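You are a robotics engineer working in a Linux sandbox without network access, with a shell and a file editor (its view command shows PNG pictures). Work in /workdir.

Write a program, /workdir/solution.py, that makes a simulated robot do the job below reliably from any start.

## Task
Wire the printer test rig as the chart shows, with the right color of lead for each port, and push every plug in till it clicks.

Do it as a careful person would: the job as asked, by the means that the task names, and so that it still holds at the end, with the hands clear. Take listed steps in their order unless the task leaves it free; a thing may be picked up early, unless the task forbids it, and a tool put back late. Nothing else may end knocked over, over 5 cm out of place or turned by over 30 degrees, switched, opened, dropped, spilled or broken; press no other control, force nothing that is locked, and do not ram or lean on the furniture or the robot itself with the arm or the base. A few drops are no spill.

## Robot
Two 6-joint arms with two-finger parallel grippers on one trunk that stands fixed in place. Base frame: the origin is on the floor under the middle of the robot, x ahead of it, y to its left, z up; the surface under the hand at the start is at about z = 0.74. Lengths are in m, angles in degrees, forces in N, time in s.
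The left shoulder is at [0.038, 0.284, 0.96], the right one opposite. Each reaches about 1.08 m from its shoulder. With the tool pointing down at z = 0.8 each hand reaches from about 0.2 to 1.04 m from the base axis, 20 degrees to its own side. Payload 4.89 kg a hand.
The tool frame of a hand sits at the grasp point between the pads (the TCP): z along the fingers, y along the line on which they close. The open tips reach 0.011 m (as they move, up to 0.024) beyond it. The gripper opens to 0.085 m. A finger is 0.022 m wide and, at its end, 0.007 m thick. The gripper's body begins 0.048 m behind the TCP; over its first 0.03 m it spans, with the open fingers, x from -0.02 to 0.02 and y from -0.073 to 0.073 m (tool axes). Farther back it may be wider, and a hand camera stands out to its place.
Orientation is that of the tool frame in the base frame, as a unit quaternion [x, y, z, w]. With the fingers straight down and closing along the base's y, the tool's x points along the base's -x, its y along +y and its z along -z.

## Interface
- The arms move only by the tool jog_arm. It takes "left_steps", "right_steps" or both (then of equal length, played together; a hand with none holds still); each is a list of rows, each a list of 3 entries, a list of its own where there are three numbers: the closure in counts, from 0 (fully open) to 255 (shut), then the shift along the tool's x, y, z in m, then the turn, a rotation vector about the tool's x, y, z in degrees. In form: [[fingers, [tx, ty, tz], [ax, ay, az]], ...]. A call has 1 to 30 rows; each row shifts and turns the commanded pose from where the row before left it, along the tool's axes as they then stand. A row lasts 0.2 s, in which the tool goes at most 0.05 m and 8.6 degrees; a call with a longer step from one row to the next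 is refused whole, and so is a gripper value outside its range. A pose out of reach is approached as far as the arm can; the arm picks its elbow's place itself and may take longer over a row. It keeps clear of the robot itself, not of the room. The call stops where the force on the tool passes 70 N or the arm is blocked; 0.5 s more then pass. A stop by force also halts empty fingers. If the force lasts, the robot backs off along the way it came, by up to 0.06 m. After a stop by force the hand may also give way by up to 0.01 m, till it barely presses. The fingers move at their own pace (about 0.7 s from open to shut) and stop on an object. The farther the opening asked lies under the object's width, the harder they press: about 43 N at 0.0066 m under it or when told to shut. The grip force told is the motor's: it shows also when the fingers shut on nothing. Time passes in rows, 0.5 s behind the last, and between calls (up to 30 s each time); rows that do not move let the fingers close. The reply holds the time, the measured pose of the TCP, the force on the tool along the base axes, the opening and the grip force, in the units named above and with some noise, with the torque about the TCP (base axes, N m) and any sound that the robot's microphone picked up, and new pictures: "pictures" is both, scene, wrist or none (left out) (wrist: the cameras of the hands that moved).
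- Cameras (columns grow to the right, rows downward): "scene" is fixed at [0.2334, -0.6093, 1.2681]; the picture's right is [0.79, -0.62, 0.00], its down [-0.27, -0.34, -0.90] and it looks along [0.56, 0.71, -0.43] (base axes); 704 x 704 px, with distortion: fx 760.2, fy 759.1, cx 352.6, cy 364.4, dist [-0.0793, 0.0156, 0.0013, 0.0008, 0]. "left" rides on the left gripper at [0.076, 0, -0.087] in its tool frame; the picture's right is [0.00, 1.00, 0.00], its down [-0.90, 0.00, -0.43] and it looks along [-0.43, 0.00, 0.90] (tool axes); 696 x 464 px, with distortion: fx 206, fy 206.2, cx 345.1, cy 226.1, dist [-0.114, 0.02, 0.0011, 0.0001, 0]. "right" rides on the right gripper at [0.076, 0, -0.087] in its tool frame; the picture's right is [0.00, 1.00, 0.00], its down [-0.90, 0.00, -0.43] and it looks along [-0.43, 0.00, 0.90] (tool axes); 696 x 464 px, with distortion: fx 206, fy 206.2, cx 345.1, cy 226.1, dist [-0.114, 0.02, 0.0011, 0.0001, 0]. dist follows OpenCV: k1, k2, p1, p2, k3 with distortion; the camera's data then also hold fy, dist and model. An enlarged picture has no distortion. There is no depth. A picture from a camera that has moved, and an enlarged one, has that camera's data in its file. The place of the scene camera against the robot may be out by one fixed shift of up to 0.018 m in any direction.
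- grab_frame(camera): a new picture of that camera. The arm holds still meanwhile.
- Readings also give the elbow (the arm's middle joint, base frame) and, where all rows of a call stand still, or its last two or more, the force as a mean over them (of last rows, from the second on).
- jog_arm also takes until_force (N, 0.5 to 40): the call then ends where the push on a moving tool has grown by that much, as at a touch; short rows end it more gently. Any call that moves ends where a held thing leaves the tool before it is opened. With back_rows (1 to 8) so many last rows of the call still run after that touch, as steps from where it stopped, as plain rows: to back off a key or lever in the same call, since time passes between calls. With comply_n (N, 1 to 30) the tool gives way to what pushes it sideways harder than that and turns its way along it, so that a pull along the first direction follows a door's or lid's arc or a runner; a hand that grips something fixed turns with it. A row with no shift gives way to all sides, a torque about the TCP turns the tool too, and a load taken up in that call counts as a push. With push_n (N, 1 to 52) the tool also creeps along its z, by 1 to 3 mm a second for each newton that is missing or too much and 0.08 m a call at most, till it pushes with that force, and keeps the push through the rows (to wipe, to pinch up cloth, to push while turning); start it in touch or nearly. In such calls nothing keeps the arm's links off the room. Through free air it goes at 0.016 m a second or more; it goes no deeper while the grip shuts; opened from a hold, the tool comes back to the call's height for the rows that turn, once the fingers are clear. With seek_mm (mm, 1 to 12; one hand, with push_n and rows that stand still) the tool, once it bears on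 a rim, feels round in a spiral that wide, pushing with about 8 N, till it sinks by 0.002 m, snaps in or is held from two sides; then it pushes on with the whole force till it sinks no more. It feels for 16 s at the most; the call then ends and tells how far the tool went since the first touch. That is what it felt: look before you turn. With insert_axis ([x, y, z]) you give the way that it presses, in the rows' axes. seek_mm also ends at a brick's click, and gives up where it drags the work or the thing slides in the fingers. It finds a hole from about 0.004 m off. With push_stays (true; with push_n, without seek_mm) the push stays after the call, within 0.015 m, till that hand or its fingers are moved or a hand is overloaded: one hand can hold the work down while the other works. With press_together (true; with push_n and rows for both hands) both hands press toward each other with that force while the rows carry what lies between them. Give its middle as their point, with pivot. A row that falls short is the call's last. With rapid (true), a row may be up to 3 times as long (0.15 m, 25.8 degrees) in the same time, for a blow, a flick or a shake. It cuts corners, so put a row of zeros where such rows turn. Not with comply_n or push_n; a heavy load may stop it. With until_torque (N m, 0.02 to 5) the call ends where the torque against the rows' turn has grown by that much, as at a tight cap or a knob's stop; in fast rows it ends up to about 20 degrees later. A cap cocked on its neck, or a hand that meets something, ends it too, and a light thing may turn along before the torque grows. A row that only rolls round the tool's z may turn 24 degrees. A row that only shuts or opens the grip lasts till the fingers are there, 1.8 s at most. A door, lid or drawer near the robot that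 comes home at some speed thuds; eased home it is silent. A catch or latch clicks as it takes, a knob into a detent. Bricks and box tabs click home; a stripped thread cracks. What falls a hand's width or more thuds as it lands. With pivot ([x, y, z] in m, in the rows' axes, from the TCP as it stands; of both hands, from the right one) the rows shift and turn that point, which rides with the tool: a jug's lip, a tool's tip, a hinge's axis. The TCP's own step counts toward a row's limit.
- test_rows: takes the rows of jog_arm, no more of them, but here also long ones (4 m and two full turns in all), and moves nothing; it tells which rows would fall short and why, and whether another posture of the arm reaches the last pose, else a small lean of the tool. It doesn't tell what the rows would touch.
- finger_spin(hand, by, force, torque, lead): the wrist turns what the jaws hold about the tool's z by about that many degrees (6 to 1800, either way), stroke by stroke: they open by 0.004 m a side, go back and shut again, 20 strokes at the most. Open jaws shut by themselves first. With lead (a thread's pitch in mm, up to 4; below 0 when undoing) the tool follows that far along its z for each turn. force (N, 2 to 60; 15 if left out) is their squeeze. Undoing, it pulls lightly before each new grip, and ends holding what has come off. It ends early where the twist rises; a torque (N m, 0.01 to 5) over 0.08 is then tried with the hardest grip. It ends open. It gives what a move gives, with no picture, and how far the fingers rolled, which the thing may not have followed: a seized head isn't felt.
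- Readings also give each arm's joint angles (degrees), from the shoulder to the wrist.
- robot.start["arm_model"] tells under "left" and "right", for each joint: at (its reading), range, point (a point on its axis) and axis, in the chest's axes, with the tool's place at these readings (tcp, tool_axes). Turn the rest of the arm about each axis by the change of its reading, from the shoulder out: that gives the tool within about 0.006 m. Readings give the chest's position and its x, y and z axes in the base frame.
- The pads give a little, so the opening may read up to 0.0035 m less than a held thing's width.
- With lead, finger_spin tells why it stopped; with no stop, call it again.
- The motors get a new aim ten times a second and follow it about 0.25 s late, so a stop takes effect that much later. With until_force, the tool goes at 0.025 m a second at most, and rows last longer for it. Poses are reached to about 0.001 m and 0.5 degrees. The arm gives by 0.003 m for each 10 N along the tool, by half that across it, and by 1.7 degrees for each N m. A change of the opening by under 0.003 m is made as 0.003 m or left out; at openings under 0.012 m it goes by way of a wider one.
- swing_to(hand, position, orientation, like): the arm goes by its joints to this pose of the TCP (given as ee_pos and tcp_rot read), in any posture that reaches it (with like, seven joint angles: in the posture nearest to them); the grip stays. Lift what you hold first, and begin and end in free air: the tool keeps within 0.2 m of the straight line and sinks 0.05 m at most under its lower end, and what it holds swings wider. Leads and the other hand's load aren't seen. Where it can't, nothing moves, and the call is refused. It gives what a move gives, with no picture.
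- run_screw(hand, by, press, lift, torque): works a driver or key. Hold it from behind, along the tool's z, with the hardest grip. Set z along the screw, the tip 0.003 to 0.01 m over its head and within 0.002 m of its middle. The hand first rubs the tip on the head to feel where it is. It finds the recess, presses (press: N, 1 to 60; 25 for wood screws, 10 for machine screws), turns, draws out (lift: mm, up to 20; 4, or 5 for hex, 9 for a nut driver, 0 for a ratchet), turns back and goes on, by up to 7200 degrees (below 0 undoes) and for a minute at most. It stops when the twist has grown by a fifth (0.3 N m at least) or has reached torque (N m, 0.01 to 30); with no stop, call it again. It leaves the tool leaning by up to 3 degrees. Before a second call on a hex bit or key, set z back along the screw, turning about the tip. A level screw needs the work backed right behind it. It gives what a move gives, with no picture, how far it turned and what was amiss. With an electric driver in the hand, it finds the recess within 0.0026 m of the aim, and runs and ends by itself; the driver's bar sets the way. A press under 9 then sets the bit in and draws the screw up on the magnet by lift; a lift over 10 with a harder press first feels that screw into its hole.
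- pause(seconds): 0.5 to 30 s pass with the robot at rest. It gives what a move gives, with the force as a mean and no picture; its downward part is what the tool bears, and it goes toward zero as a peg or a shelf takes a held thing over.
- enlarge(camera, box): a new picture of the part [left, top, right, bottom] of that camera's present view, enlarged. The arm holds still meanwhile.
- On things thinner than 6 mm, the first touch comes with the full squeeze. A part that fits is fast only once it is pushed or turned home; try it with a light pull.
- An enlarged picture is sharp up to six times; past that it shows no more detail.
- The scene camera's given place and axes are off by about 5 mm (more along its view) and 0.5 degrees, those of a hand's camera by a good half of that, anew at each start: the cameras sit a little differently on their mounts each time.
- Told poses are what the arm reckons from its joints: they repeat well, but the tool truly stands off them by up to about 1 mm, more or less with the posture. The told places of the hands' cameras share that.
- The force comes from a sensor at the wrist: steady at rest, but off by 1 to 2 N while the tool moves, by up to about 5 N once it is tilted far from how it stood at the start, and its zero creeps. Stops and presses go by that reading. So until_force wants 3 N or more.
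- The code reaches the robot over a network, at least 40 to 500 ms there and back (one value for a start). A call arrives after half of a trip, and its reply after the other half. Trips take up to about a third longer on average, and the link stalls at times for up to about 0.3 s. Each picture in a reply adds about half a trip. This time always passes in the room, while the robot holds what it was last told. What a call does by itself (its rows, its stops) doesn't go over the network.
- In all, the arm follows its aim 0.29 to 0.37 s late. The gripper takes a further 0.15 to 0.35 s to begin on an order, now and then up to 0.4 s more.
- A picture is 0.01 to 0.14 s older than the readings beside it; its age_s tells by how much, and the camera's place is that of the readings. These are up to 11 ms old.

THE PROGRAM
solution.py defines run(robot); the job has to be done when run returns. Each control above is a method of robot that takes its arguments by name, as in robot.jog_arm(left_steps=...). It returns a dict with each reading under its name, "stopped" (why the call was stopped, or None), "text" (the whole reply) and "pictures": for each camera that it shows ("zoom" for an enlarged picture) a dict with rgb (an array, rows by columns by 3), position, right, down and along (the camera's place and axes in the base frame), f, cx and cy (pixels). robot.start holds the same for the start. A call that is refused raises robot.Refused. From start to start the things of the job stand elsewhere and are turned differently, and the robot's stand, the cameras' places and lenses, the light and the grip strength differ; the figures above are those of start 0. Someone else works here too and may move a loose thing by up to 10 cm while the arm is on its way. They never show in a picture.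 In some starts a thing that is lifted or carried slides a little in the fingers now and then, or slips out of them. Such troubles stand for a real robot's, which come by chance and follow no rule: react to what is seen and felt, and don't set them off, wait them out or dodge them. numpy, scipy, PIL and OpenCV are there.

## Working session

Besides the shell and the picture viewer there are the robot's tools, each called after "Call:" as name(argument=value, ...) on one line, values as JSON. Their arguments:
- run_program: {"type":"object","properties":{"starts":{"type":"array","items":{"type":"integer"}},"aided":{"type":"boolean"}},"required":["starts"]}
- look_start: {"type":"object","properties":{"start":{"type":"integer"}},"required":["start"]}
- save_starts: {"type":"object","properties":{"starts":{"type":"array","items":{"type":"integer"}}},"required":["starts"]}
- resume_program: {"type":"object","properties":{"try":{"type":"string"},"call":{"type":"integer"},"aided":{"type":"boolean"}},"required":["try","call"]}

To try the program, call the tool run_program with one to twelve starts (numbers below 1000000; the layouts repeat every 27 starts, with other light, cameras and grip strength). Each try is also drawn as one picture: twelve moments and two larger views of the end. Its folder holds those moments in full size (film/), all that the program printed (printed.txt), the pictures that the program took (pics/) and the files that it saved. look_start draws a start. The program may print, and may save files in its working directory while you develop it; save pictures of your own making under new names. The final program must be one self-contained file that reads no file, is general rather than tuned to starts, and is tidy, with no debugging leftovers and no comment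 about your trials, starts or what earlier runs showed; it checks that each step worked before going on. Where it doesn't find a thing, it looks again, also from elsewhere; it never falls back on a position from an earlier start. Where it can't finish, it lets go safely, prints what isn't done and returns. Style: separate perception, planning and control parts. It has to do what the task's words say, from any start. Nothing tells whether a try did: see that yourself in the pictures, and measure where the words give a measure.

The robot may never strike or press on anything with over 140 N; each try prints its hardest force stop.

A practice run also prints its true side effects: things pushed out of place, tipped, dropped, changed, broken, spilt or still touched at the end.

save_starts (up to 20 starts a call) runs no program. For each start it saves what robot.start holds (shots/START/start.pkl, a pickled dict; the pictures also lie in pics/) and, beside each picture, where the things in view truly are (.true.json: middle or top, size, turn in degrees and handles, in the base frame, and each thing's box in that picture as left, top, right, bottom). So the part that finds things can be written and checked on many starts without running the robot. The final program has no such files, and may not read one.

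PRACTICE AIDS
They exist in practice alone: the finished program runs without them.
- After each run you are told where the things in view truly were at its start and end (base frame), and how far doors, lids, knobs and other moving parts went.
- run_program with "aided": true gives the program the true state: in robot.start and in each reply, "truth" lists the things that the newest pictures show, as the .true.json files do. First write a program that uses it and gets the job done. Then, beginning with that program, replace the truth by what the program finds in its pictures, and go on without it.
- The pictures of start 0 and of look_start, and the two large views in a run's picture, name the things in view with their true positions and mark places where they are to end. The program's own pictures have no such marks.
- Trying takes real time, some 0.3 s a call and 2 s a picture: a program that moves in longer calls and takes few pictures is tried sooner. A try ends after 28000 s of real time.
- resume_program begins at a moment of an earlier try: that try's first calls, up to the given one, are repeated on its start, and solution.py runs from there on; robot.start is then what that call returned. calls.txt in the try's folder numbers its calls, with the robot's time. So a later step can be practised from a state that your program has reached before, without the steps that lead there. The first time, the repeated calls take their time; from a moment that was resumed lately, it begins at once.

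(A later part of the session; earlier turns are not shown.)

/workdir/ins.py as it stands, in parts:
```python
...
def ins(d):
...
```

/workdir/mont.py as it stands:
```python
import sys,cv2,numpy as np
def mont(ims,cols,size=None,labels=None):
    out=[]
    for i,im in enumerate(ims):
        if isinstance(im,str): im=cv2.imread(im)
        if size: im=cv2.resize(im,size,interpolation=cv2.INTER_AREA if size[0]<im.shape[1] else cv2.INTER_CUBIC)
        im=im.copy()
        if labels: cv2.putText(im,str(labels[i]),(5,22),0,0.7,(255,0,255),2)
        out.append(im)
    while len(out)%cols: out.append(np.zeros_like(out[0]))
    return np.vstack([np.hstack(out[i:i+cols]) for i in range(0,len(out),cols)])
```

```bash
cd /workdir && cat src/o_hands.py src/p_job.py
```

```text
# ----------------------------------------------------------------------------
# Control: handling the leads
# ----------------------------------------------------------------------------

class Hands:
    """Takes plugs from the table, carries them and lays them down.

    holding has each busy hand's pose in its plug's frame; misfits are the hands whose plug will not go in as held.
    """

    def __init__(self, arms, scout):
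        self.arms, self.scout, self.rig = arms, scout, scout.rig
        self.reach = {hand: Reach(arms.robot.start, hand) for hand in HANDS}
        self.holding, self.widths, self.misfits = {}, {}, set()

    def grips(self, hand, width=PLUG_WIDTH):
        return -0.003 < self.arms.opening(hand) - width < 0.0015

    def note_hold(self, hand, grasp, fit=True):
        self.holding[hand], self.widths[hand] = grasp, self.arms.opening(hand)
        (self.misfits.discard if fit else self.misfits.add)(hand)

    def note_losses(self):
        lost = [hand for hand in self.holding if self.arms.opening(hand) < 0.6 * self.widths[hand]]
        for hand in lost:
            del self.holding[hand]
        return lost

    def check_grips(self):
        lost = self.note_losses()
        if lost:
            raise Trouble(f"a plug slipped from the {lost[0]} hand")

    def carry(self, *legs, speed=0.12):
        self.arms.move(*legs, speed=speed)
        self.check_grips()

    def close_on(self, hand, tool, width):
        """Lowers the hand and shuts it; True if it then holds the cord or plug of this width, or the plug on its side."""
        arms, widths = self.arms, (width, min(width, PLUG_THICKNESS))
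        arms.closure[hand] = AJAR if width == PLUG_WIDTH else NARROW
        arms.travel(hand, shifted(tool, 0.022 * Z))
        arms.feel(hand, shifted(tool, 0.016 * Z), tool)
        if arms.height(hand) < tool[2, 3] + 0.002:
            arms.grip(hand, SHUT)
            if any(self.grips(hand, width) for width in widths):
                return True
            arms.grip(hand, AJAR)
        arms.move({hand: shifted(tool, 0.05 * Z)})
        return False

    def lift(self, hand, plug, tool, fit):
        """Lifts the plug that a hand has closed on."""
        self.note_hold(hand, inverse(plug) @ shifted(tool, Z * (self.arms.height(hand) - tool[2, 3])), fit)
        self.carry({hand: shifted(tool, 0.04 * Z - 0.01 * plug[:3, 0])}, {hand: lifted(plug, tool)})

    def grasp(self, hand, colour, plug):
        """Takes a plug from the table as it is to go into its socket, if there is room for that."""
        for _ in range(2):
            table, plug = self.scout.look_closely(hand, colour, plug)
            self.check_grips()
            if not PickPlanner(table, colour, plug, self.reach[hand]).can_grasp():
                return
            if self.close_on(hand, plug @ GRASP, PLUG_WIDTH):
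                self.lift(hand, plug, plug @ GRASP, fit=True)
                return

    def pinch(self, hand, colour, plug):
        """Takes a lead from the table by any grip on or near a plug."""
        for _ in range(2):
            table, plug = self.scout.look_closely(hand, colour, plug)
            pinch = PickPlanner(table, colour, plug, self.reach[hand]).pinch()
            if pinch is None:
                raise Trouble("there is no room to take a plug")
            if self.close_on(hand, *pinch):
                self.lift(hand, plug, pinch[0], fit=False)
                return
        raise Trouble("a plug could not be grasped")

    def stand_by(self, hand, aside=0.42):
        """Takes an empty hand out of the other's way."""
        self.arms.travel(hand, self.rig @ frame(tool_axes(), (-0.2, aside * SIDE[hand], 0.28)))

    def back_away(self, hand):
        """Takes a hand up and away from the rig and the table; an empty one opens first."""
        arms = self.arms
        if hand not in self.holding:
            arms.grip(hand, AJAR)
        tool = arms.pose(hand)
        x, _, z = place(inverse(self.rig), tool[:3, 3])
        if z < 0.1 or (x > -0.11 and tool[2, 2] > -0.95):
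            self.carry({hand: shifted(tool, 0.03 * Z)},
                       {hand: shifted(tool, self.rig[:3, :3] @ [min(-0.12 - x, 0), 0, max(0.14 - z, 0.05)])})

    def let_go(self):
        for hand in list(self.holding):
            self.arms.grip(hand, OPEN)
            del self.holding[hand]

    def badly_held(self):
        """The hands that have a plug in a pinch, by its flat sides, or so that it would not go in."""
        return [hand for hand in self.holding if hand in self.misfits or not self.grips(hand)]

    def put_down(self):
        """Lays what the hands hold on the table in front of the rig."""
        self.note_losses()
        spots = {hand: self.rig @ frame(tool_axes(-90 * SIDE[hand]), (-0.16, 0.15 * SIDE[hand], 0.1))
                 for hand in self.holding}
        if spots:
            self.carry({hand: carrying_pose(self.rig, hand, 0) for hand in spots}, spots)
        for hand, spot in spots.items():
            self.arms.feel(hand, shifted(spot, -0.072 * Z))
            self.arms.grip(hand, AJAR)
            del self.holding[hand]
            self.arms.move({hand: shifted(spot, 0.08 * Z)})


class Catcher:
    """Takes a loose plug in the air, while the other hand holds the lead up by its other end."""

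    def __init__(self, arms, hands, scout):
        self.arms, self.hands, self.scout, self.rig = arms, hands, scout, hands.rig

    def hoist(self, hand, top):
        """Draws a lead up by the held end, heeding any pull on it."""
        start, way = self.arms.aim[hand], [top]
        if start[2, 3] < top[2, 3] - 0.25:
            raised, low = shifted(start, 0.06 * Z), shifted(top, -0.37 * Z)
            way = [raised, halfway(raised, low), low, top]
        if self.arms.feel(hand, *way, force=10):
            self.hands.carry({hand: shifted(self.arms.aim[hand], -0.03 * Z)})
            raise Trouble("the cord caught on something")
        self.hands.check_grips()

    def shake_off(self, hand):
        """Points the holding hand down, so that a cord draped over it slides off."""
        self.hands.stand_by(OTHER[hand])
        self.hands.carry({hand: self.rig @ frame(tool_axes(-90 * SIDE[hand]), (-0.14, 0.08 * SIDE[hand], 0.33))},
                         speed=0.08)
        self.arms.rest(3.0)

    def locate(self, hand, top):
        """Lets the lead hang from a pose and finds its loose plug, by views with it and with it raised out of sight."""
        holder, yaws = OTHER[hand], (90, 45, 0)
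        expected = hanging_point(top, self.hands.holding[holder])
        self.hoist(holder, shifted(top, 0.09 * Z))
        bare_views = self.scout.look_round_point(hand, expected, yaws)
        self.hands.carry({holder: top}, speed=0.06)
        self.arms.rest(8.0)
        views = self.scout.look_round_point(hand, expected, yaws[::-1])
        self.hands.check_grips()
        plug = HangingPlug(views[::-1], bare_views).locate(expected)
        if plug is None:
            self.shake_off(holder)
            raise Trouble("the hanging plug was not made out")
        return plug

    def catch(self, hand):
        """Takes the loose plug with an empty hand."""
        arms, hands, holder = self.arms, self.hands, OTHER[hand]
        arms.closure[hand] = WIDE
        hands.stand_by(hand)
        tool = catch_pose(hand, self.locate(hand, hoist_pose(self.rig, holder, hands.holding[holder])))
        hands.carry(*({hand: pose} for pose in way_round(arms.aim[hand], tool)))
        hands.carry({hand: tool}, speed=0.05)
        arms.grip(hand, SHUT)
        if not (hands.grips(hand) or hands.grips(hand, PLUG_THICKNESS)):
            self.let_hang(hand)
            raise Trouble("the hanging plug was missed")
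        hands.note_hold(hand, GRASP)

    def let_hang(self, hand):
        """Opens a hand under the other one and draws it away from the cord."""
        self.arms.grip(hand, WIDE)
        self.hands.holding.pop(hand, None)
        self.hands.carry({hand: self.arms.aim[hand] @ frame(origin=-0.11 * Z)}, speed=0.06)

    def give_over(self, hand):
        """Leaves a lead that both hands hold to the other one."""
        hands, holder = self.hands, OTHER[hand]
        top = hoist_pose(self.rig, holder, hands.holding[holder])
        under = hanging_point(top, hands.holding[holder]) + (0.02 - hands.holding[hand][0, 3]) * Z
        hands.carry({each: carrying_pose(self.rig, each, 0) for each in HANDS},
                    {holder: top, hand: frame(tool_axes(-80 * SIDE[hand], 45), under)}, speed=0.08)
        self.let_hang(hand)


class Plugger:
    """Puts held plugs into the rig's sockets and takes them out again."""

    def __init__(self, arms, hands, rig_by_hand):
        self.arms, self.hands, self.rig, self.rig_by_hand = arms, hands, hands.rig, rig_by_hand
        self.bias = {hand: np.zeros(3) for hand in HANDS}
        self.entered, self.plugged = set(), set()

    def home(self, hand, socket):
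        """The tool pose that has a grasped plug home in a socket."""
        return shifted(seat_of(self.rig_by_hand[hand], socket), self.bias[hand]) @ self.hands.holding.get(hand, GRASP)

    def press(self, hand, poses, speed=0.008):
        self.arms.play([{hand: pose} for pose in (*poses, poses[-1])], speed)
        self.hands.check_grips()

    def rub_in(self, hand, rim):
        """Rubs the tongue round on a socket's rim, then pushes; True if it has sunk into the hole."""
        loop = [shifted(rim, self.rig[:3, :3] @ (np.array(point) / 1000))
                for point in ((1, 0, -5), (1, 2.4, -5), (1, -2.4, -5), (-1, -2.4, -5), (-1, 2.4, -5), (0, 0, -5))]
        self.press(hand, loop + [shifted(rim, -0.011 * Z)])
        return self.arms.height(hand) < rim[2, 3] - 0.0016

    def push_home(self, hand, unloaded):
        """Pushes a plug that stands in its socket, harder and harder, and eases off; True if it clicked."""
        arms, clicked = self.arms, self.arms.heard(*CLICKS)
        for force in (26, 33, 38):
            if not clicked:
                deeper = np.clip(force - (arms.upthrust(hand) - unloaded), 2, force) / ARM_STIFFNESS
                goal = frame(arms.aim[hand][:3, :3], [*arms.pose(hand)[:2, 3], arms.aim[hand][2, 3] - deeper])
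                self.press(hand, [goal])
                clicked = arms.heard(*CLICKS)
        self.press(hand, [frame(arms.aim[hand][:3, :3], arms.pose(hand)[:3, 3])], speed=0.05)
        return arms.heard(*CLICKS) or clicked

    def find_hole(self, hand, home):
        """Sets the tongue on a socket's rim and searches for the hole; True if the tongue is then in it."""
        arms, over = self.arms, shifted(home, (TONGUE_LENGTH + 0.007) * Z)
        touched = arms.feel(hand, over, shifted(home, 0.002 * Z), force=4, speed=0.015)
        self.hands.check_grips()
        level = arms.height(hand) - home[2, 3]
        if not touched or abs(level - TONGUE_LENGTH) > 0.0045:
            return False
        for back in SEARCH_STEPS:
            rim = shifted(home, level * Z + back * self.rig[:3, 0])
            if back:
                self.hands.carry({hand: shifted(arms.aim[hand], 0.014 * Z)}, {hand: shifted(rim, 0.003 * Z)},
                                 speed=0.04)
            if self.rub_in(hand, rim):
                return True
        return False

    def insert(self, hand, socket):
        """Puts the held plug home and lets go of it; one that does not click is drawn out again."""
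        arms, home = self.arms, self.home(hand, socket)
        self.hands.carry({hand: shifted(home, 0.04 * Z - 0.06 * self.rig[:3, 0])}, {hand: shifted(home, 0.022 * Z)})
        unloaded = arms.upthrust(hand)
        arms.heard(*CLICKS)
        self.entered.add(socket)
        if not (self.find_hole(hand, home) and self.push_home(hand, unloaded)):
            self.hands.misfits.add(hand)
            self.unplug(hand, socket)
            raise Trouble("a plug did not click into its socket")
        self.bias[hand] += 0.4 * np.clip((arms.pose(hand) - home)[:3, 3], -0.002, 0.002) * [1, 1, 0]
        self.plugged.add(socket)
        self.release(hand)

    def release(self, hand):
        self.arms.grip(hand, AJAR)
        self.hands.holding.pop(hand, None)
        self.arms.move({hand: self.arms.aim[hand] @ frame(origin=-0.04 * Z)}, speed=0.08)

    def take_seated(self, hand, socket):
        """Grasps the plug that stands in a socket; False if there is none."""
        arms, tool = self.arms, shifted(self.home(hand, socket), 0.0015 * Z)
        arms.closure[hand] = AJAR
        arms.move({hand: tool @ frame(origin=-0.04 * Z)}, speed=0.12)
        arms.feel(hand, tool @ frame(origin=-0.03 * Z), tool)
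        arms.grip(hand, SHUT)
        if self.hands.grips(hand):
            self.hands.note_hold(hand, GRASP)
            return True
        self.release(hand)
        self.forget(socket)
        return False

    def press_again(self, hand, socket):
        """Takes a fresh grip on the plug that should be in a socket and pushes it hard."""
        if self.take_seated(hand, socket):
            self.push_home(hand, self.arms.upthrust(hand))
            self.release(hand)

    def unplug(self, hand, socket):
        """Draws the plug that may stand in a socket out by its body."""
        if hand in self.hands.holding or self.take_seated(hand, socket):
            self.plugged.discard(socket)
            self.hands.carry({hand: shifted(self.arms.aim[hand], 0.035 * Z)}, speed=0.025)
            self.arms.heard("pop")
            self.forget(socket)

    def forget(self, socket):
        self.entered.discard(socket)
        self.plugged.discard(socket)


# ----------------------------------------------------------------------------
# Control: the job
# ----------------------------------------------------------------------------

def insist(step, *arguments):
    """Tries a step up to three times."""
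    for _ in range(3):
        try:
            return step(*arguments)
        except Trouble as trouble:
            print(f"A step went wrong: {trouble}.")


class Job:
    """Wires the leads one after another; a lead that goes wrong is taken in hand again and begun anew."""

    def __init__(self, arms):
        self.arms, self.scout = arms, Scout(arms)
        self.chart = self.scout.look_up_chart(self.scout.measure_rig())
        self.rig, self.table = self.scout.rig, self.scout.survey()
        self.hands = Hands(arms, self.scout)
        self.plugger = Plugger(arms, self.hands, self.scout.rig_by_hand)
        self.catcher = Catcher(arms, self.hands, self.scout)
        self.setbacks = dict.fromkeys(self.chart, 0)

    def sockets(self, colour):
        return dict(zip(HANDS, sorted(self.chart[colour], key=lambda socket: -SOCKETS[socket, 1])))

    def unwired(self):
        return [colour for colour, sockets in self.chart.items() if not self.plugger.plugged.issuperset(sockets)]

    def take_up(self, colour):
        """Takes a lead from the table: by both plugs if it lies well, else by one, at worst in a pinch."""
        hands, ways = self.hands, ways_to_begin(self.table, colour, self.hands.reach)
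        spread = laid_out(self.table.plugs[colour])
        for hand, plug in ways[:2]:
            if spread or not hands.holding:
                if not spread:
                    hands.stand_by(OTHER[hand], 0.5)
                hands.grasp(hand, colour, plug)
        if not hands.holding:
            hand, plug = ways[self.setbacks[colour] % len(ways)]
            hands.stand_by(OTHER[hand], 0.5)
            hands.pinch(hand, colour, plug)

    def gather(self, colour):
        """Gets both plugs of a lead properly in hand, from whatever the hands hold now."""
        hands = self.hands
        if not hands.holding:
            self.take_up(colour)
        for _ in range(4):
            if len(hands.holding) == 2 and hands.badly_held():
                self.catcher.give_over(hands.badly_held()[0])
            if len(hands.holding) == 1:
                self.catcher.catch(OTHER[next(iter(hands.holding))])
            if not hands.badly_held():
                return
        raise Trouble("the plugs could not be taken the right way")

    def wire(self, colour):
        """Takes a loose lead by both plugs and puts them in, the left one first."""
        sockets = self.sockets(colour)
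        left_y, right_y = (SOCKETS[sockets[hand], 1] for hand in HANDS)
        self.gather(colour)
        self.hands.carry({hand: carrying_pose(self.rig, hand, (left_y + right_y) / 2) for hand in HANDS},
                         ready_poses(self.rig, left_y))
        self.plugger.insert("left", sockets["left"])
        self.hands.carry({"left": waiting_pose(self.rig, left_y, 0.15, 0.18)},
                         {"left": waiting_pose(self.rig, max(left_y, right_y + 0.3), 0.2, 0.26)}, speed=0.2)
        self.plugger.insert("right", sockets["right"])
        self.arms.move({"right": waiting_pose(self.rig, right_y, 0.15, 0.18)})

    def back_out(self, colour):
        """Gets the hands clear of rig and table, and takes a half-wired lead out of the rig again."""
        hands, plugger = self.hands, self.plugger
        hands.note_losses()
        for hand in HANDS:
            hands.back_away(hand)
        for hand, socket in self.sockets(colour).items():
            if socket in plugger.entered:
                if hand not in hands.holding:
                    hands.carry(ready_poses(self.rig, SOCKETS[socket, 1], hand))
                plugger.unplug(hand, socket)
                hands.back_away(hand)

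    def attempt(self, colour):
        """Wires a lead, trying again as long as a hand has hold of it; ends with empty hands."""
        for _ in range(5):
            try:
                return self.wire(colour)
            except Trouble as trouble:
                print(f"With the {colour} lead, {trouble}.")
            if colour not in self.unwired():
                return
            self.setbacks[colour] += 1
            insist(self.back_out, colour)
            if not self.hands.holding:
                return
        insist(self.hands.put_down)
        insist(self.hands.let_go)

    def choose_lead(self):
        """The lead to go on with, after as many looks at the table as it takes; None if none is seen."""
        for stance in (None, (0.14, 0.07), (0.09, -0.07)):
            if stance:
                insist(self.look_round, *stance)
            seen = [colour for colour in self.unwired() if self.table.plugs[colour]]
            if seen:
                return next_lead(self.table, seen, self.hands.reach, self.setbacks)
        return None

    def look_round(self, *stance):
        self.table = self.scout.survey(*stance)

    def check_plugs(self):
        """Looks at all sockets, and feels for those plugs that seem or were heard to have come loose."""
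        doubtful = self.scout.empty_sockets()
        if self.arms.heard("pop"):
            doubtful = set(self.plugger.plugged)
        for colour in self.chart:
            for hand, socket in self.sockets(colour).items():
                if socket in doubtful:
                    self.hands.carry(ready_poses(self.rig, SOCKETS[socket, 1], hand))
                    self.plugger.press_again(hand, socket)
                    self.hands.back_away(hand)

    def review(self):
        """Checks the finished wiring, and takes up again any lead that has come loose."""
        while not self.unwired() and self.worth_going_on():
            insist(self.check_plugs)
            if not self.unwired():
                return
            for colour in self.unwired():
                print(f"The {colour} lead has come loose.")
                self.setbacks[colour] += 1
                insist(self.back_out, colour)
                if self.hands.holding:
                    self.attempt(colour)

    def worth_going_on(self):
        return sum(self.setbacks.values()) < MOST_SETBACKS

    def work(self):
        while self.unwired() and self.worth_going_on() and (colour := self.choose_lead()):
            self.attempt(colour)
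            self.review()
            if self.unwired():
                insist(self.look_round)
        for hand in HANDS:
            insist(self.hands.stand_by, hand)


def run(robot):
    try:
        job = Job(Arms(robot))
    except Trouble as trouble:
        print(f"Not done: no lead is wired, as {trouble}.")
        return
    job.work()
    left_over = job.unwired()
    print(f"Not done: these leads are not wired: {', '.join(left_over)}." if left_over else "All leads are wired.")
```

```bash
cd /workdir && ls runs | tail -20; ls runs/* | tail -30; cat src/z_dev.py; cat ev.py; cat ca.py
```

```text
020_start1
020_start3
020_start5
020_start6
021_start10
021_start11
021_start7
021_start8
022_start12
022_start13
022_start14
022_start15
022_start16
022_start17
022_start18
022_start19
022_start20
022_start21
022_start22
022_start23
pics
printed.txt
solution.py

runs/022_start21:
calls.txt
film
film.png
log.jsonl
pics
printed.txt
solution.py

runs/022_start22:
calls.txt
film
film.png
log.jsonl
pics
printed.txt
solution.py

runs/022_start23:
calls.txt
film
film.png
log.jsonl
pics
printed.txt
solution.py

import json as _json, sys as _sys, time as _time, traceback as _tb
_log=open('log.jsonl','w')
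def _enc(o):
    return np.round(o,5).tolist() if isinstance(o,np.ndarray) else (float(o) if isinstance(o,(np.floating,np.integer,np.bool_)) else str(o))
def note(**k): _log.write(_json.dumps(k,default=_enc)+'\n'); _log.flush()
class _Rec:
    def __init__(s,r):
        s._r=r; s.start=r.start; s.Refused=r.Refused; s.n=0; s.t=_time.process_time()
        note(n=0,truth=r.start.get('truth'))
    def __getattr__(s,name):
        f=getattr(s._r,name)
        def g(**k):
            st=[]; fr=_sys._getframe(1)
            while fr and fr.f_code.co_name!='run':
                if not fr.f_code.co_name.startswith(('<','_')): st.append(fr.f_code.co_name)
                fr=fr.f_back
            cpu=_time.process_time()-s.t; s.n+=1
            try: rep=f(**k)
            except s.Refused as e:
                note(n=s.n,call=name,refused=str(e)); raise
            s.t=_time.process_time()
            note(n=s.n,call=name,by='<'.join(st),cpu=round(cpu,2),args={a:(len(v) if a.endswith('steps') else v) for a,v in k.items()},
                 **{a:v for a,v in rep.items() if a not in ('pictures','text','chest position','chest axes')},
                 text=[l for l in rep['text'].split('\n') if not l.startswith(('left','right','chest','time'))][:6])
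            return rep
        return g
def _trace(*names):
    for nm in names:
        def w(f,nm):
            def g(*a,**k):
                r=f(*a,**k); note(fn=nm,out=r); return r
            return g
        if nm in globals(): globals()[nm]=w(globals()[nm],nm)
_run=run
def run(robot): _run(_Rec(robot))
_trace('next_lead','read_chart','calibrate')
def _tm(cls,*names):
    for nm in names:
        def w(f,nm):
            def g(s,*a,**k):
                note(enter=nm,a=[x for x in a if isinstance(x,(str,int,float,np.ndarray))])
                try: r=f(s,*a,**k)
                except Trouble as e:
                    note(leave=nm,trouble=str(e)); raise
                note(leave=nm,out=getattr(r,'plug',r if not isinstance(r,TableMap) else r.plugs)); return r
            g.__name__=nm
            return g
        if hasattr(cls,nm): setattr(cls,nm,w(getattr(cls,nm),nm))
_tm(Scout,'survey')
_tm(Hands,'close_on','grasp','pinch','put_down')
_tm(Catcher,'catch','locate','give_over','hoist')
_tm(Plugger,'push_home','rub_in','insert','unplug','press_again','take_seated')
_tm(Job,'wire','back_out','check_plugs')
_tm(Scout,'empty_sockets')
_lc=Scout.look_closely
def _lc2(s,h,c,e):
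    t,p=_lc(s,h,c,e); note(fn='close',hand=h,colour=c,out=p); return t,p
Scout.look_closely=_lc2
_home=Plugger.home
def _home2(s,h,k):
    r=_home(s,h,k); note(fn='home',hand=h,socket=k,out=r,bias=s.bias[h]); return r
Plugger.home=_home2
_ri=Plugger.rub_in
def _ri2(s,h,rim):
    if s.arms.reading['stopped']: s.hands.scout.eyes.look(h, place(s.arms.pose(h) @ inverse(GRASP), corners((-0.03, 0.02), (-0.02, 0.02), [0])))
    return _ri(s,h,rim)
Plugger.rub_in=_ri2
from dv import *
import sys
def hd(p): p=np.array(p); return f"({p[0,3]:.3f},{p[1,3]:.3f},{np.degrees(np.arctan2(p[1,0],p[0,0])):.0f})"
def ev(d,a=0,b=1e9):
    n=0
    for e in log(d):
        n=e.get('n',n)
        if not a<=n<=b: continue
        if e.get('enter') in('wire','take_either','back_out'): print(f"\n#{n} {e['enter'].upper()} {e['a'][0]}",end=' ')
        if e.get('enter') in('pinch','catch','give_over','unplug','press_again','put_down','check_plugs'): print(f"{e['enter']}#{n}",end=' ')
        if e.get('fn')=='close': print(f"{e['hand'][0]}#{n}{hd(e['out'])}",end=' ')
        if e.get('call')=='jog_arm' and e['by'].startswith('call<play<grip<close_on') and 0.009<min(e['left_opening'],e['right_opening'])<0.0135: print('SIDE',end=' ')
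        if e.get('fn')=='DROP': print('DROP',end=' ')
        if e.get('leave') in('close_on','rub_in','push_home'): print({'close_on':'c','rub_in':'r','push_home':'p'}[e['leave']]+('+' if e.get('out') in(True,1.0) else '-'),end=' ')
        if e.get('leave') in('wire','take_either','back_out') and 'trouble' in e: print('!!',e['trouble'][:70],end=' ')
    print()
if __name__=='__main__':
    ev(sys.argv[1],*map(int,sys.argv[2:]))
from dv import *
from sol import *
import sys
def ca(d):
    L=log(d); n=0; tr=None
    for e in L:
        n=e.get('n',n)
        if e.get('truth'): tr=e['truth']
        if e.get('stopped') and not any(k in e['by'] for k in ('feel<find_hole','feel<close_on','feel<set_down')): print('   STOP',n,e['by'][:70],'|',e['stopped'][:110])
        if e.get('leave')=='locate':
            if 'trouble' in e: print(d,n,e['trouble']); continue
            p=np.array(e['out']); c=place(p,[-0.0109,0,0])
            ps=[t for t in tr or [] if t['name']=='motor plug']
            s=f"{d} #{n} {np.round(c,3)} tilt {np.degrees(np.arccos(-p[2,0])):.0f} yaw {np.degrees(np.arctan2(p[1,1],p[0,1]))%180:.0f}"
            if ps:
                t=min(ps,key=lambda t:np.linalg.norm(np.array(t['centre'])-c))
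                s+=f" | err {np.round((c-t['centre'])*1000,1)} truth tilt {t['tilt']} yaw {t['yaw']%180:.0f}"
            print(s)
if __name__=='__main__':
    for d in sys.argv[1:]: ca(d)
```

```bash
cd /workdir && cat dv.py; for s in 14 16 18 19; do echo "== $s"; python ev.py 022_start$s; python ca.py 022_start$s; cat runs/022_start$s/printed.txt; done
```

```text
import json,cv2,numpy as np,glob
from mont import mont
np.set_printoptions(precision=4,suppress=True,linewidth=200)
import functools
@functools.lru_cache(64)
def log(d): return [json.loads(l) for l in open(f'/workdir/runs/{d}/log.jsonl')]
def pic(d,n,name='zoom'):
    k=[e['n'] for e in zooms(d)].index(n)
    b=sorted(glob.glob(f'/workdir/runs/{d}/pics/*_zoom.png'),key=lambda f:int(f.split('/')[-1].split('_')[0]))[k][:-4]
    p={k:(np.array(v) if isinstance(v,list) else v) for k,v in json.load(open(b+'.json')).items()}
    p['rgb']=cv2.imread(b+'.png')[:,:,::-1].copy(); return p
def zooms(d,by=''): return [e for e in log(d) if e.get('call')=='enlarge' and by in e.get('by','')]
def show(ims,cols,size=None,labels=None,name='a'):
    cv2.imwrite(f'/workdir/v/{name}.png',mont([np.ascontiguousarray(i[:,:,::-1]) if i.ndim==3 else cv2.cvtColor(i,cv2.COLOR_GRAY2BGR) for i in ims],cols,size,labels))
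== 14

#30 WIRE yellow l#33(0.650,0.245,87) c+ r#40(0.630,-0.243,-95) c+ r+ p+ r+ p+ 
#69 WIRE blue l#72(0.666,0.128,90) c+ r#79(0.669,-0.361,-92) c+ r+ p+ r+ p+ 
#108 WIRE white l#111(0.724,0.238,85) c+ !! a move was cut short (stopped in row 6 (left hand): the held thing lef 
#115 BACK_OUT white 
#124 WIRE white l#127(0.725,0.229,84) c+ r#134(0.696,-0.257,-96) c+ !! a move was cut short (stopped in row 10 (left hand): the held thing le 
#139 BACK_OUT white 
#140 WIRE white catch#140 r- r- r+ p+ r+ p+ 
#204 WIRE red l#207(0.740,0.153,95) r#210(0.741,-0.317,-90) c+ catch#214 r+ p+ r+ p+ 
#274 WIRE green l#277(0.762,0.224,88) r#280(0.760,-0.245,-90) pinch#281 l#284(0.762,0.225,88) c+ catch#288 give_over#323 catch#327 r+ p+ r+ p+ check_plugs#377 
   STOP 115 call<play<move<carry<lift<grasp<g<take_up<gather<wire<g<attempt<work | stopped in row 6 (left hand): the held thing left the tool; the commanded pose is now the measured one
   STOP 139 call<play<move<carry<wire<g<attempt<work | stopped in row 10 (left hand): the held thing left the tool; the commanded pose is now the measured one
022_start14 #173 [ 0.695 -0.049  0.885] tilt 8 yaw 74
022_start14 #246 [ 0.69  -0.042  0.884] tilt 2 yaw 66
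022_start14 #320 [0.721 0.058 0.867] tilt 2 yaw 115
022_start14 #355 [ 0.692 -0.043  0.882] tilt 1 yaw 66
With the white lead, a move was cut short (stopped in row 6 (left hand): the held thing left the tool; the commanded pose is now the measured one).
With the white lead, a move was cut short (stopped in row 10 (left hand): the held thing left the tool; the commanded pose is now the measured one).
All leads are wired.
== 16

#30 WIRE yellow l#33(0.658,0.376,87) c+ r#40(0.648,-0.110,-93) c+ r- r- r+ p+ r+ p+ 
#73 WIRE blue l#76(0.668,0.246,92) c+ r#83(0.682,-0.241,-90) c+ !! a move was cut short (stopped in row 5 (right hand): the held thing le 
#87 BACK_OUT blue 
#89 WIRE blue catch#89 r+ p+ r+ p+ 
#149 WIRE red l#152(0.708,0.241,99) c+ r#159(0.751,-0.241,-88) catch#159 r+ p+ r+ p+ 
#219 WIRE green l#222(0.733,0.309,107) c+ r#229(0.756,-0.169,-92) catch#229 r+ p+ r+ p+ 
#289 WIRE white l#292(0.801,0.361,60) r#295(0.691,-0.088,-95) c+ catch#299 r+ p+ r+ p+ check_plugs#353 
   STOP 87 call<play<move<carry<lift<grasp<g<take_up<gather<wire<g<attempt<work | stopped in row 5 (right hand): the held thing left the tool; the commanded pose is now the measured one
022_start16 #121 [0.696 0.046 0.877] tilt 2 yaw 117
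022_start16 #191 [0.694 0.043 0.881] tilt 2 yaw 118
022_start16 #261 [0.695 0.046 0.879] tilt 2 yaw 116
022_start16 #331 [ 0.699 -0.044  0.879] tilt 1 yaw 66
With the blue lead, a move was cut short (stopped in row 5 (right hand): the held thing left the tool; the commanded pose is now the measured one).
All leads are wired.
== 18

#30 WIRE yellow l#33(0.695,0.264,87) r#36(0.675,-0.205,-93) c+ catch#40 !! a move was cut short (stopped in row 1 (right hand): the held thing le 
#41 BACK_OUT yellow 
#49 WIRE yellow l#52(0.698,0.299,84) c+ r#59(0.676,-0.188,-92) c+ r+ p+ r- r- r+ p+ 
#92 WIRE red l#95(0.770,0.259,92) c+ r#102(0.787,-0.243,-90) c+ r- r- r- r+ p- unplug#121 !! a plug did not click into its socket 
#122 BACK_OUT red 
#123 WIRE red give_over#123 catch#127 r+ p+ r+ p+ 
#183 WIRE blue l#186(0.731,0.242,90) r#189(0.733,-0.228,-90) c+ catch#193 r+ p+ r+ p+ 
#253 WIRE white l#256(0.733,0.400,93) c+ r#263(0.754,-0.087,-90) c+ r+ p+ r+ p+ 
#292 WIRE green l#295(0.811,0.324,88) r#298(0.813,-0.145,-90) pinch#299 l#302(0.811,0.324,88) c+ catch#306 give_over#341 catch#345 r+ p+ r+ p+ check_plugs#395 
   STOP 41 call<play<move<travel<stand_by<catch<g<gather<wire<g<attempt<work | stopped in row 1 (right hand): the held thing left the tool; the commanded pose is now the measured one
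022_start18 #155 [ 0.742 -0.044  0.881] tilt 4 yaw 68
022_start18 #225 [ 0.743 -0.045  0.878] tilt 2 yaw 66
022_start18 #338 [0.77  0.057 0.865] tilt 2 yaw 115
022_start18 #373 [ 0.741 -0.042  0.883] tilt 2 yaw 65
With the yellow lead, a move was cut short (stopped in row 1 (right hand): the held thing left the tool; the commanded pose is now the measured one).
With the red lead, a plug did not click into its socket.
All leads are wired.
== 19

#30 WIRE blue l#33(0.721,0.202,88) c+ r#40(0.711,-0.286,-93) c+ r+ p+ r+ p+ 
#69 WIRE yellow l#72(0.691,0.274,87) c+ r#79(0.672,-0.213,-95) c+ r+ p+ r+ p+ 
#108 WIRE red l#111(0.771,0.189,95) r#114(0.775,-0.280,-95) c+ catch#118 r+ p+ r+ p+ 
#178 WIRE white l#181(0.788,0.256,93) r#184(0.757,-0.209,-87) c+ catch#188 r+ p+ r+ p+ 
#248 WIRE green l#251(0.814,0.335,85) r#254(0.797,-0.134,-93) pinch#255 l#258(0.814,0.334,85) c+ catch#262 give_over#297 !! a move was cut short (stopped in row 15 (right hand): the held thing l 
#298 BACK_OUT green 
#299 WIRE green catch#299 give_over#334 catch#338 r+ p+ r+ p+ check_plugs#389 
022_start19 #150 [ 0.743 -0.046  0.88 ] tilt 3 yaw 67
022_start19 #220 [ 0.748 -0.044  0.875] tilt 2 yaw 67
022_start19 #294 [0.769 0.056 0.865] tilt 3 yaw 115
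   STOP 298 call<play<move<carry<give_over<g<gather<wire<g<attempt<work | stopped in row 15 (right hand): the held thing left the tool; the commanded pose is now the measured one
022_start19 #331 [0.77  0.057 0.865] tilt 2 yaw 118
022_start19 #366 [ 0.743 -0.043  0.881] tilt 2 yaw 65
With the green lead, a move was cut short (stopped in row 15 (right hand): the held thing left the tool; the commanded pose is now the measured one).
All leads are wired.
```

View /workdir/runs/022_start14/film.png

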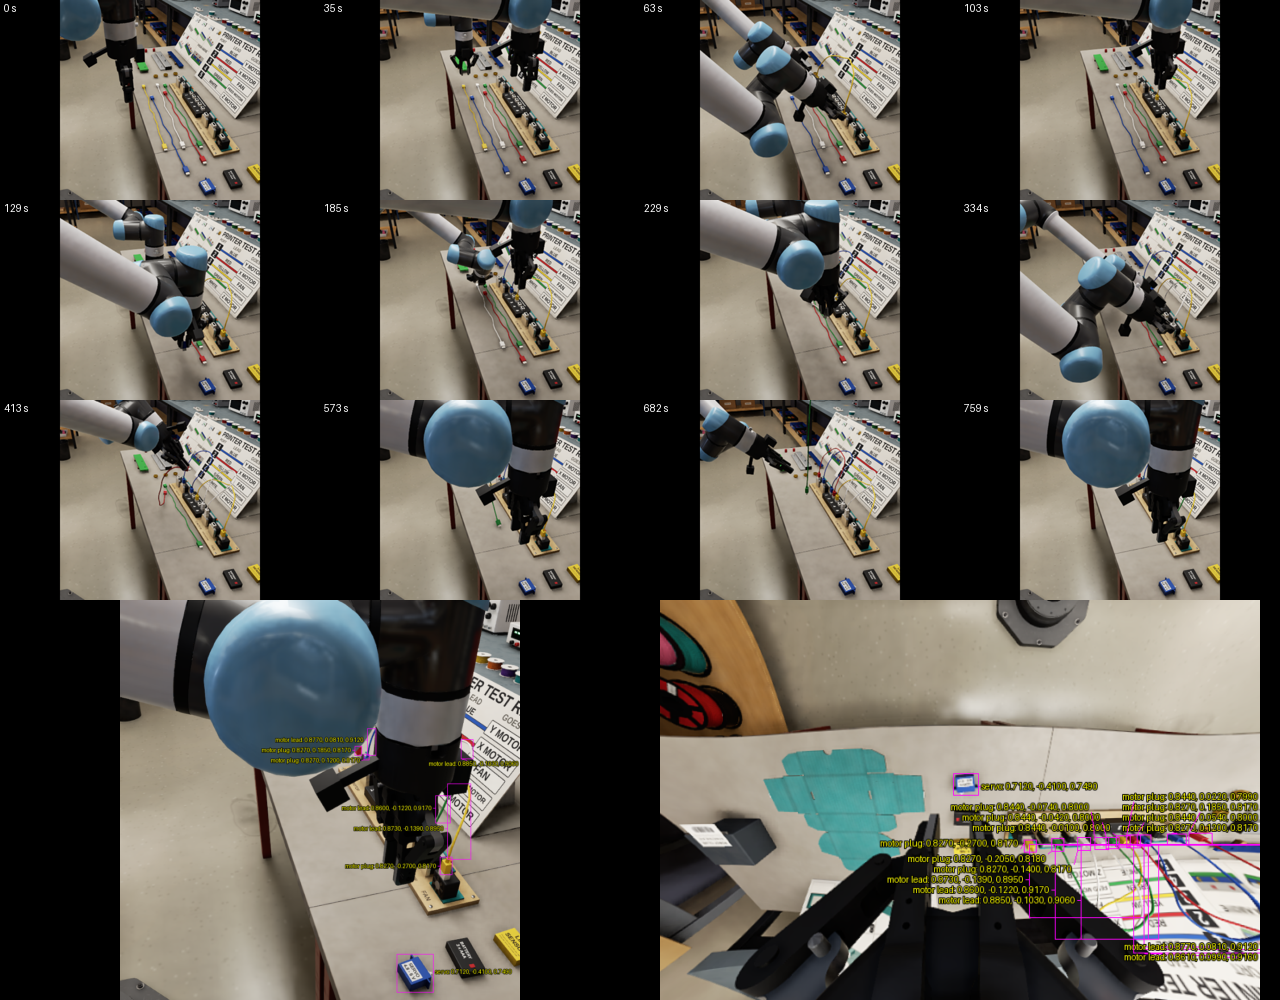

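```bash
cd /workdir && cat ins.py; python ins.py 022_start14 022_start16 022_start18 | cut -c1-220
```

```text
from dv import *
import sys
def ins(d):
    L=log(d); home=None; n=0; row=''
    for e in L:
        n=e.get('n',n)
        if e.get('enter')=='insert': row=f"{d[:3]}/{d[9:]} #{n} {e['a'][0][0]}{e['a'][1]}"
        if e.get('fn')=='home': home=np.array(e['out']); hand=e['hand']
        if row and e.get('call')=='jog_arm' and home is not None:
            by=e['by']; p=(np.array(e[hand+'_ee_pos'])-home[:3,3])*1000; f=e[hand+'_wrist_force']; h=('*' if e.get('heard') else '')
            if 'feel<find_hole' in by: row+=f" T{p[2]:.1f}{'' if e['stopped'] else 'n'}{h}"
            elif 'rub_in' in by: row+=f" R({p[0]:.1f},{p[1]:.1f},{p[2]:.1f};{f[2]:.0f}){h}"
            elif 'push_home' in by: row+=f" P({p[0]:.1f},{p[1]:.1f},{p[2]:.1f};{f[2]:.0f}){h}"
        if e.get('leave')=='insert': print(row,e.get('trouble','')); row=''
if __name__=='__main__':
    for d in sys.argv[1:]: ins(d)
022/14 #45 l2 T6.8 R(-0.0,-0.2,3.2;14) P(-0.4,-0.2,-1.2;17)* P(0.0,-0.1,-0.9;3) 
022/14 #54 r9 T7.7 R(0.4,0.5,3.8;14) P(0.3,0.5,-0.6;18)* P(0.7,0.5,-0.3;2) 
022/14 #84 l6 T6.7 R(0.4,0.3,3.2;13) P(0.5,-0.1,-1.8;18)* P(0.9,-0.1,-1.4;2) 
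022/14 #93 r0 T8.0 R(-0.1,0.4,4.0;13) P(-0.2,0.6,-1.3;18)* P(0.1,0.6,-0.9;4) 
022/14 #177 l4 T7.8 R(-0.8,-0.6,7.3;17) R(1.5,-0.2,7.3;17) R(-2.3,-0.5,3.9;13) P(-2.3,-0.5,-0.9;16)* P(-1.9,-0.5,-0.6;3) 
022/14 #190 r7 T6.4 R(0.1,0.2,-0.9;11)* P(0.2,0.2,-0.7;5) 
022/14 #250 l5 T7.6 R(0.3,0.1,4.2;15) P(0.3,0.2,-0.1;19)* P(0.7,0.2,0.3;3) 
022/14 #259 r1 T6.0 R(0.1,0.1,3.3;16) P(-0.0,0.2,-1.0;19)* P(0.3,0.2,-0.7;4) 
022/14 #359 l3 T8.1 R(-0.4,-0.1,4.2;11) P(-0.4,0.0,-1.0;15)* P(0.0,0.0,-0.6;0) 
022/14 #368 r8 T6.7 R(-0.1,0.3,3.6;16) P(-0.3,0.1,-0.6;20)* P(0.1,0.1,-0.3;4) 
022/16 #45 l2 T8.8 R(-0.3,-0.7,8.2;20) R(1.4,-0.5,8.4;18) R(-1.5,-0.1,4.8;14) P(-1.3,0.0,0.2;19)* P(-0.9,0.0,0.6;4) 
022/16 #58 r9 T8.9 R(-0.8,-0.6,4.7;13) P(-0.8,-0.6,-0.2;17)* P(-0.4,-0.6,0.1;3) 
022/16 #125 l6 T11.1 R(0.3,0.0,6.9;15) P(-0.1,-0.2,2.8;20)* P(0.3,-0.2,3.2;3) 
022/16 #134 r0 T8.5 R(-0.4,-0.5,5.1;12) P(-0.6,-0.3,-0.3;16)* P(-0.2,-0.3,0.0;2) 
022/16 #195 l5 T9.6 R(-1.0,0.2,5.3;14) P(-1.0,0.3,0.7;18)* P(-0.5,0.4,1.1;2) 
022/16 #204 r1 T8.5 R(0.0,-0.4,4.9;13) P(-0.3,-0.3,0.1;16)* P(0.1,-0.3,0.5;3) 
022/16 #265 l3 T8.4 R(0.0,-0.1,4.3;13) P(-0.5,-0.3,-0.7;18)* P(-0.1,-0.4,-0.3;2) 
022/16 #274 r8 T9.1 R(0.6,-0.5,5.2;13) P(0.7,-0.3,0.5;17)* P(1.1,-0.3,0.8;3) 
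022/16 #335 l4 T9.5 R(-0.5,-0.0,5.0;15) P(-0.7,0.1,0.0;18)* P(-0.4,0.1,0.3;6) 
022/16 #344 r7 T9.7 R(-0.5,0.0,5.3;13) P(-0.7,0.0,0.8;17)* P(-0.3,0.0,1.0;4) 
022/18 #64 l2 T10.0 R(-0.2,0.3,7.2;14) P(-0.4,0.1,2.6;15)* P(0.1,0.1,3.0;0) 
022/18 #73 r9 T7.4 R(-0.2,-0.4,6.8;16) R(1.4,-0.3,6.7;16) R(-1.3,0.4,3.3;11) P(-1.3,0.5,-1.4;14)* P(-0.9,0.5,-1.1;0) 
022/18 #107 l5 T8.5 R(-0.1,0.4,7.4;18) R(2.8,0.2,7.4;15) R(-1.0,0.2,8.3;19) R(4.3,0.1,6.6;16) P(5.8,0.1,5.4;23) P(7.0,-0.1,4.2;28) P(9.1,-0.3,-0.7;28) P(10.3,-0.2,0.6;1) a plug did not click into its socket
022/18 #159 l5 T9.0 R(0.6,-0.0,5.1;11) P(0.5,0.2,0.2;16)* P(0.9,0.3,0.5;1) 
022/18 #168 r1 T6.5 R(-0.2,0.2,3.1;11) P(-0.5,0.2,-1.7;14)* P(-0.1,0.2,-1.4;2) 
022/18 #229 l6 T8.8 R(-0.1,0.3,5.0;12) P(-0.1,0.4,0.4;17)* P(0.3,0.4,0.7;3) 
022/18 #238 r0 T6.1 R(0.7,-0.1,3.2;12) P(0.1,0.2,-1.0;14)* P(0.5,0.2,-0.7;0) 
022/18 #268 l4 T8.8 R(-0.7,-0.0,5.1;12) P(-0.8,0.1,0.3;14)* P(-0.3,0.1,0.8;-1) 
022/18 #277 r7 T7.8 R(-0.9,0.5,3.9;9) P(-0.8,0.3,-1.3;14)* P(-0.5,0.2,-1.0;-1) 
022/18 #377 l3 T8.8 R(-0.4,-0.3,5.3;12) P(-0.6,-0.3,0.8;16)* P(-0.3,-0.3,1.0;3) 
022/18 #386 r8 T6.8 R(0.4,0.3,3.7;11) P(0.3,0.5,-1.0;15)* P(0.8,0.5,-0.5;-1) 
```

```bash
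cd /workdir && for s in 12 13 15 17 20 21 22 23; do echo "== $s"; python ev.py 022_start$s | cut -c1-200; done; for s in $(seq 12 23); do python ca.py 022_start$s | grep STOP; done
```

```text
== 12

#30 WIRE white l#33(0.667,0.305,98) c+ r#40(0.733,-0.159,-108) catch#40 r+ p+ r+ p+ 
#100 WIRE blue l#103(0.748,0.274,78) c+ r#110(0.725,-0.207,-85) c+ r+ p+ r+ p+ 
#139 WIRE yellow l#142(0.694,0.399,88) c+ r#149(0.694,-0.089,-92) c+ r+ p+ r+ p+ 
#178 WIRE red l#181(0.781,0.288,88) c+ r#188(0.782,-0.200,-92) c+ r+ p+ r+ p+ 
#217 WIRE green l#220(0.831,0.384,84) c+ r#227(0.795,-0.102,-96) catch#227 r+ p+ r- r- r+ p+ check_plugs#286 
== 13

#30 WIRE red l#33(0.782,0.201,82) c+ r#40(0.770,-0.284,-96) c+ r+ p+ r+ p+ 
#69 WIRE white l#72(0.727,0.377,93) c+ r#79(0.760,-0.108,-87) c+ r+ p+ r+ p+ 
#108 WIRE yellow l#111(0.671,0.305,92) c+ r#118(0.689,-0.182,-88) c+ r+ p+ r+ p+ 
#147 WIRE blue l#150(0.724,0.219,88) c+ r#157(0.722,-0.269,-92) c+ r+ p+ r+ p+ 
#186 WIRE green l#189(0.793,0.259,107) r#192(0.811,-0.205,-87) pinch#193 l#196(0.793,0.259,107) c+ catch#200 give_over#235 catch#239 r+ p+ r+ p+ check_plugs#289 
== 15

#30 WIRE yellow l#33(0.663,0.304,87) r#36(0.639,-0.164,-93) c+ catch#40 r+ p+ r+ p+ 
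#100 WIRE blue l#103(0.700,0.417,75) c+ r#110(0.673,-0.064,-96) catch#110 r+ p+ r+ p+ 
#171 WIRE white l#174(0.703,0.344,87) c+ r#181(0.686,-0.142,-95) catch#181 r+ p+ r+ p+ 
#241 WIRE red l#244(0.731,0.249,85) r#247(0.708,-0.218,-93) c+ catch#251 r+ p+ r+ p+ 
#311 WIRE green l#314(0.754,0.310,87) r#317(0.745,-0.159,-92) c+ catch#321 r+ p+ r+ p+ check_plugs#375 
== 17

#30 WIRE white l#33(0.750,0.324,90) c+ r#40(0.750,-0.164,-92) c+ r+ p+ r+ p+ 
#69 WIRE yellow l#72(0.706,0.352,88) c+ r#79(0.691,-0.136,-93) catch#79 r+ p+ r+ p+ 
#139 WIRE blue l#142(0.727,0.260,85) c+ r#149(0.694,-0.228,-96) c+ r+ p+ r+ p+ 
#178 WIRE red l#181(0.781,0.288,90) r#184(0.781,-0.181,-90) c+ catch#188 r+ p+ r+ p+ 
#248 WIRE green l#251(0.794,0.382,90) c+ r#258(0.802,-0.106,-90) catch#258 r+ p+ r+ p+ check_plugs#313 
== 20

#30 WIRE yellow l#33(0.651,0.222,85) c+ r#40(0.620,-0.264,-95) c+ r+ p+ r+ p+ 
#69 WIRE blue l#72(0.660,0.144,92) c+ r#79(0.673,-0.343,-90) c+ r+ p+ r+ p+ 
#108 WIRE white l#111(0.693,0.261,90) c+ r#118(0.700,-0.227,-90) c+ r+ p+ r+ p+ 
#147 WIRE red l#150(0.732,0.189,88) c+ r#157(0.731,-0.299,-92) c+ r+ p+ r+ p+ 
#186 WIRE green l#189(0.779,0.276,85) r#192(0.755,-0.193,-93) pinch#193 l#196(0.779,0.276,85) c+ catch#200 give_over#235 catch#239 r+ p+ r+ p+ check_plugs#289 
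== 21

#30 WIRE yellow l#33(0.713,0.429,84) c+ r#40(0.619,-0.041,-115) c+ r+ p+ r+ p+ 
#69 WIRE blue l#72(0.668,0.338,90) c+ r#79(0.669,-0.151,-92) c+ r+ p+ r+ p+ 
#108 WIRE white l#111(0.718,0.361,90) c+ r#118(0.702,-0.125,-93) c+ r+ p+ r+ p+ 
#147 WIRE green l#150(0.762,0.379,85) r#153(0.723,-0.088,-99) c+ catch#157 r+ p+ r+ p+ 
#217 WIRE red l#220(0.729,0.283,76) c+ r#227(0.772,-0.189,-82) catch#227 r+ p+ r+ p+ check_plugs#281 
== 22

#30 WIRE yellow l#33(0.655,0.314,85) c+ r#40(0.631,-0.174,-95) catch#40 r+ p+ r+ p+ 
#100 WIRE white l#103(0.688,0.329,93) c+ r#110(0.691,-0.158,-90) c+ r+ p+ r+ p+ 
#139 WIRE blue l#142(0.680,0.255,87) c+ r#149(0.649,-0.233,-95) c+ r+ p+ r+ p+ 
#178 WIRE green l#181(0.754,0.341,88) r#184(0.737,-0.125,-104) pinch#185 l#188(0.754,0.341,88) c+ catch#192 give_over#227 catch#231 r+ p+ r- r- r+ p+ 
#291 WIRE red l#294(0.739,0.227,87) c+ r#301(0.767,-0.258,-82) catch#301 r+ p+ r+ p+ check_plugs#355 
== 23

#30 WIRE white l#33(0.681,0.149,84) r#36(0.647,-0.319,-95) c+ catch#40 r+ p+ r- r- r+ p+ 
#104 WIRE yellow l#107(0.656,0.245,87) c+ r#114(0.641,-0.242,-95) c+ r+ p+ r- r- r+ p+ 
#147 WIRE blue l#150(0.690,0.069,87) c+ r#157(0.697,-0.418,-88) c+ r+ p+ r+ p+ 
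#186 WIRE red l#189(0.720,0.076,92) c+ r#196(0.748,-0.412,-88) c+ r+ p+ r+ p+ 
#225 WIRE green l#228(0.741,0.170,90) c+ r#235(0.756,-0.317,-90) catch#235 r+ p+ r+ p+ check_plugs#289 
   STOP 115 call<play<move<carry<lift<grasp<g<take_up<gather<wire<g<attempt<work | stopped in row 6 (left hand): the held thing left the tool; the commanded pose is now the measured one
   STOP 139 call<play<move<carry<wire<g<attempt<work | stopped in row 10 (left hand): the held thing left the tool; the commanded pose is now the measured one
   STOP 87 call<play<move<carry<lift<grasp<g<take_up<gather<wire<g<attempt<work | stopped in row 5 (right hand): the held thing left the tool; the commanded pose is now the measured one
   STOP 41 call<play<move<travel<stand_by<catch<g<gather<wire<g<attempt<work | stopped in row 1 (right hand): the held thing left the tool; the commanded pose is now the measured one
   STOP 298 call<play<move<carry<give_over<g<gather<wire<g<attempt<work | stopped in row 15 (right hand): the held thing left the tool; the commanded pose is now the measured one
```

```bash
cd /workdir && python ins.py $(ls runs | grep -E '^02[012]_') > /tmp/ins.txt; python - <<'E'
import re,numpy as np,collections
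xs=[];cnt=collections.Counter();T=[]
for l in open('/tmp/ins.txt'):
    R=re.findall(r'R\(([-\d.]+),([-\d.]+),([-\d.]+);',l); P=re.findall(r'[PR]\(([-\d.]+),([-\d.]+),([-\d.]+);',l)
    cnt[(len(R),'click' in l)]+=1
    if 'click' not in l and P: xs.append([float(v) for v in P[-1]])
    if len(R)>1 or 'click' in l: print(l.strip()[:200])
xs=np.array(xs); print(cnt); print(xs.mean(0),xs.std(0),np.percentile(xs[:,0],[1,5,25,50,75,95,99]))
E
```

```text
020/5 #290 l6 T7.1 R(0.4,-0.5,3.1;13) P(0.2,-0.1,0.7;20) P(-0.1,-0.1,0.1;30) P(-0.3,0.1,-1.0;36) P(0.4,-0.1,-0.6;2) a plug did not click into its socket
020/6 #298 r7 T8.7 R(-0.4,0.3,8.0;15) R(1.7,-0.4,8.2;16) R(-3.0,0.1,4.5;10) P(-2.9,0.3,-1.8;11)* P(-2.6,0.1,-1.5;-1)
021/11 #484 r0 T10.1 R(0.0,-0.1,9.8;16) R(2.7,-0.4,7.5;14) P(2.6,-0.3,6.7;21) P(2.7,-0.1,5.4;30) P(3.0,-0.0,4.3;33) P(3.7,-0.1,3.6;-1) a plug did not click into its socket
022/12 #273 r8 T8.9 R(-0.5,-0.1,8.7;17) R(1.2,-0.6,8.7;17) R(-3.2,-0.3,5.0;11) P(-3.0,-0.2,0.8;15)* P(-2.5,-0.2,1.1;1)
022/14 #177 l4 T7.8 R(-0.8,-0.6,7.3;17) R(1.5,-0.2,7.3;17) R(-2.3,-0.5,3.9;13) P(-2.3,-0.5,-0.9;16)* P(-1.9,-0.5,-0.6;3)
022/16 #45 l2 T8.8 R(-0.3,-0.7,8.2;20) R(1.4,-0.5,8.4;18) R(-1.5,-0.1,4.8;14) P(-1.3,0.0,0.2;19)* P(-0.9,0.0,0.6;4)
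022/18 #73 r9 T7.4 R(-0.2,-0.4,6.8;16) R(1.4,-0.3,6.7;16) R(-1.3,0.4,3.3;11) P(-1.3,0.5,-1.4;14)* P(-0.9,0.5,-1.1;0)
022/18 #107 l5 T8.5 R(-0.1,0.4,7.4;18) R(2.8,0.2,7.4;15) R(-1.0,0.2,8.3;19) R(4.3,0.1,6.6;16) P(5.8,0.1,5.4;23) P(7.0,-0.1,4.2;28) P(9.1,-0.3,-0.7;28) P(10.3,-0.2,0.6;1) a plug did not click into its 
022/22 #272 r8 T8.3 R(-0.1,-0.3,7.8;20) R(2.1,0.2,8.0;19) R(-2.0,0.1,4.5;13) P(-2.1,0.4,-0.1;18)* P(-1.7,0.4,0.2;4)
022/23 #85 r7 T8.1 R(-0.6,-0.9,7.5;22) R(1.6,-0.5,7.5;22) R(-2.0,0.2,4.0;16) P(-1.8,0.2,-0.5;19)* P(-1.4,0.2,-0.2;5)
022/23 #128 r9 T8.3 R(-0.6,-0.3,7.5;21) R(1.6,-0.4,7.7;20) R(-1.6,0.5,4.0;14) P(-1.4,0.6,-0.8;19)* P(-1.0,0.5,-0.4;5)
Counter({(1, False): 177, (3, False): 8, (0, False): 5, (1, True): 1, (2, True): 1, (4, True): 1})
[ 0.07621622 -0.00108108  0.22054054] [0.59609246 0.3338537  0.86268577] [-1.996 -0.88  -0.3    0.1    0.4    0.9    1.3  ]
```

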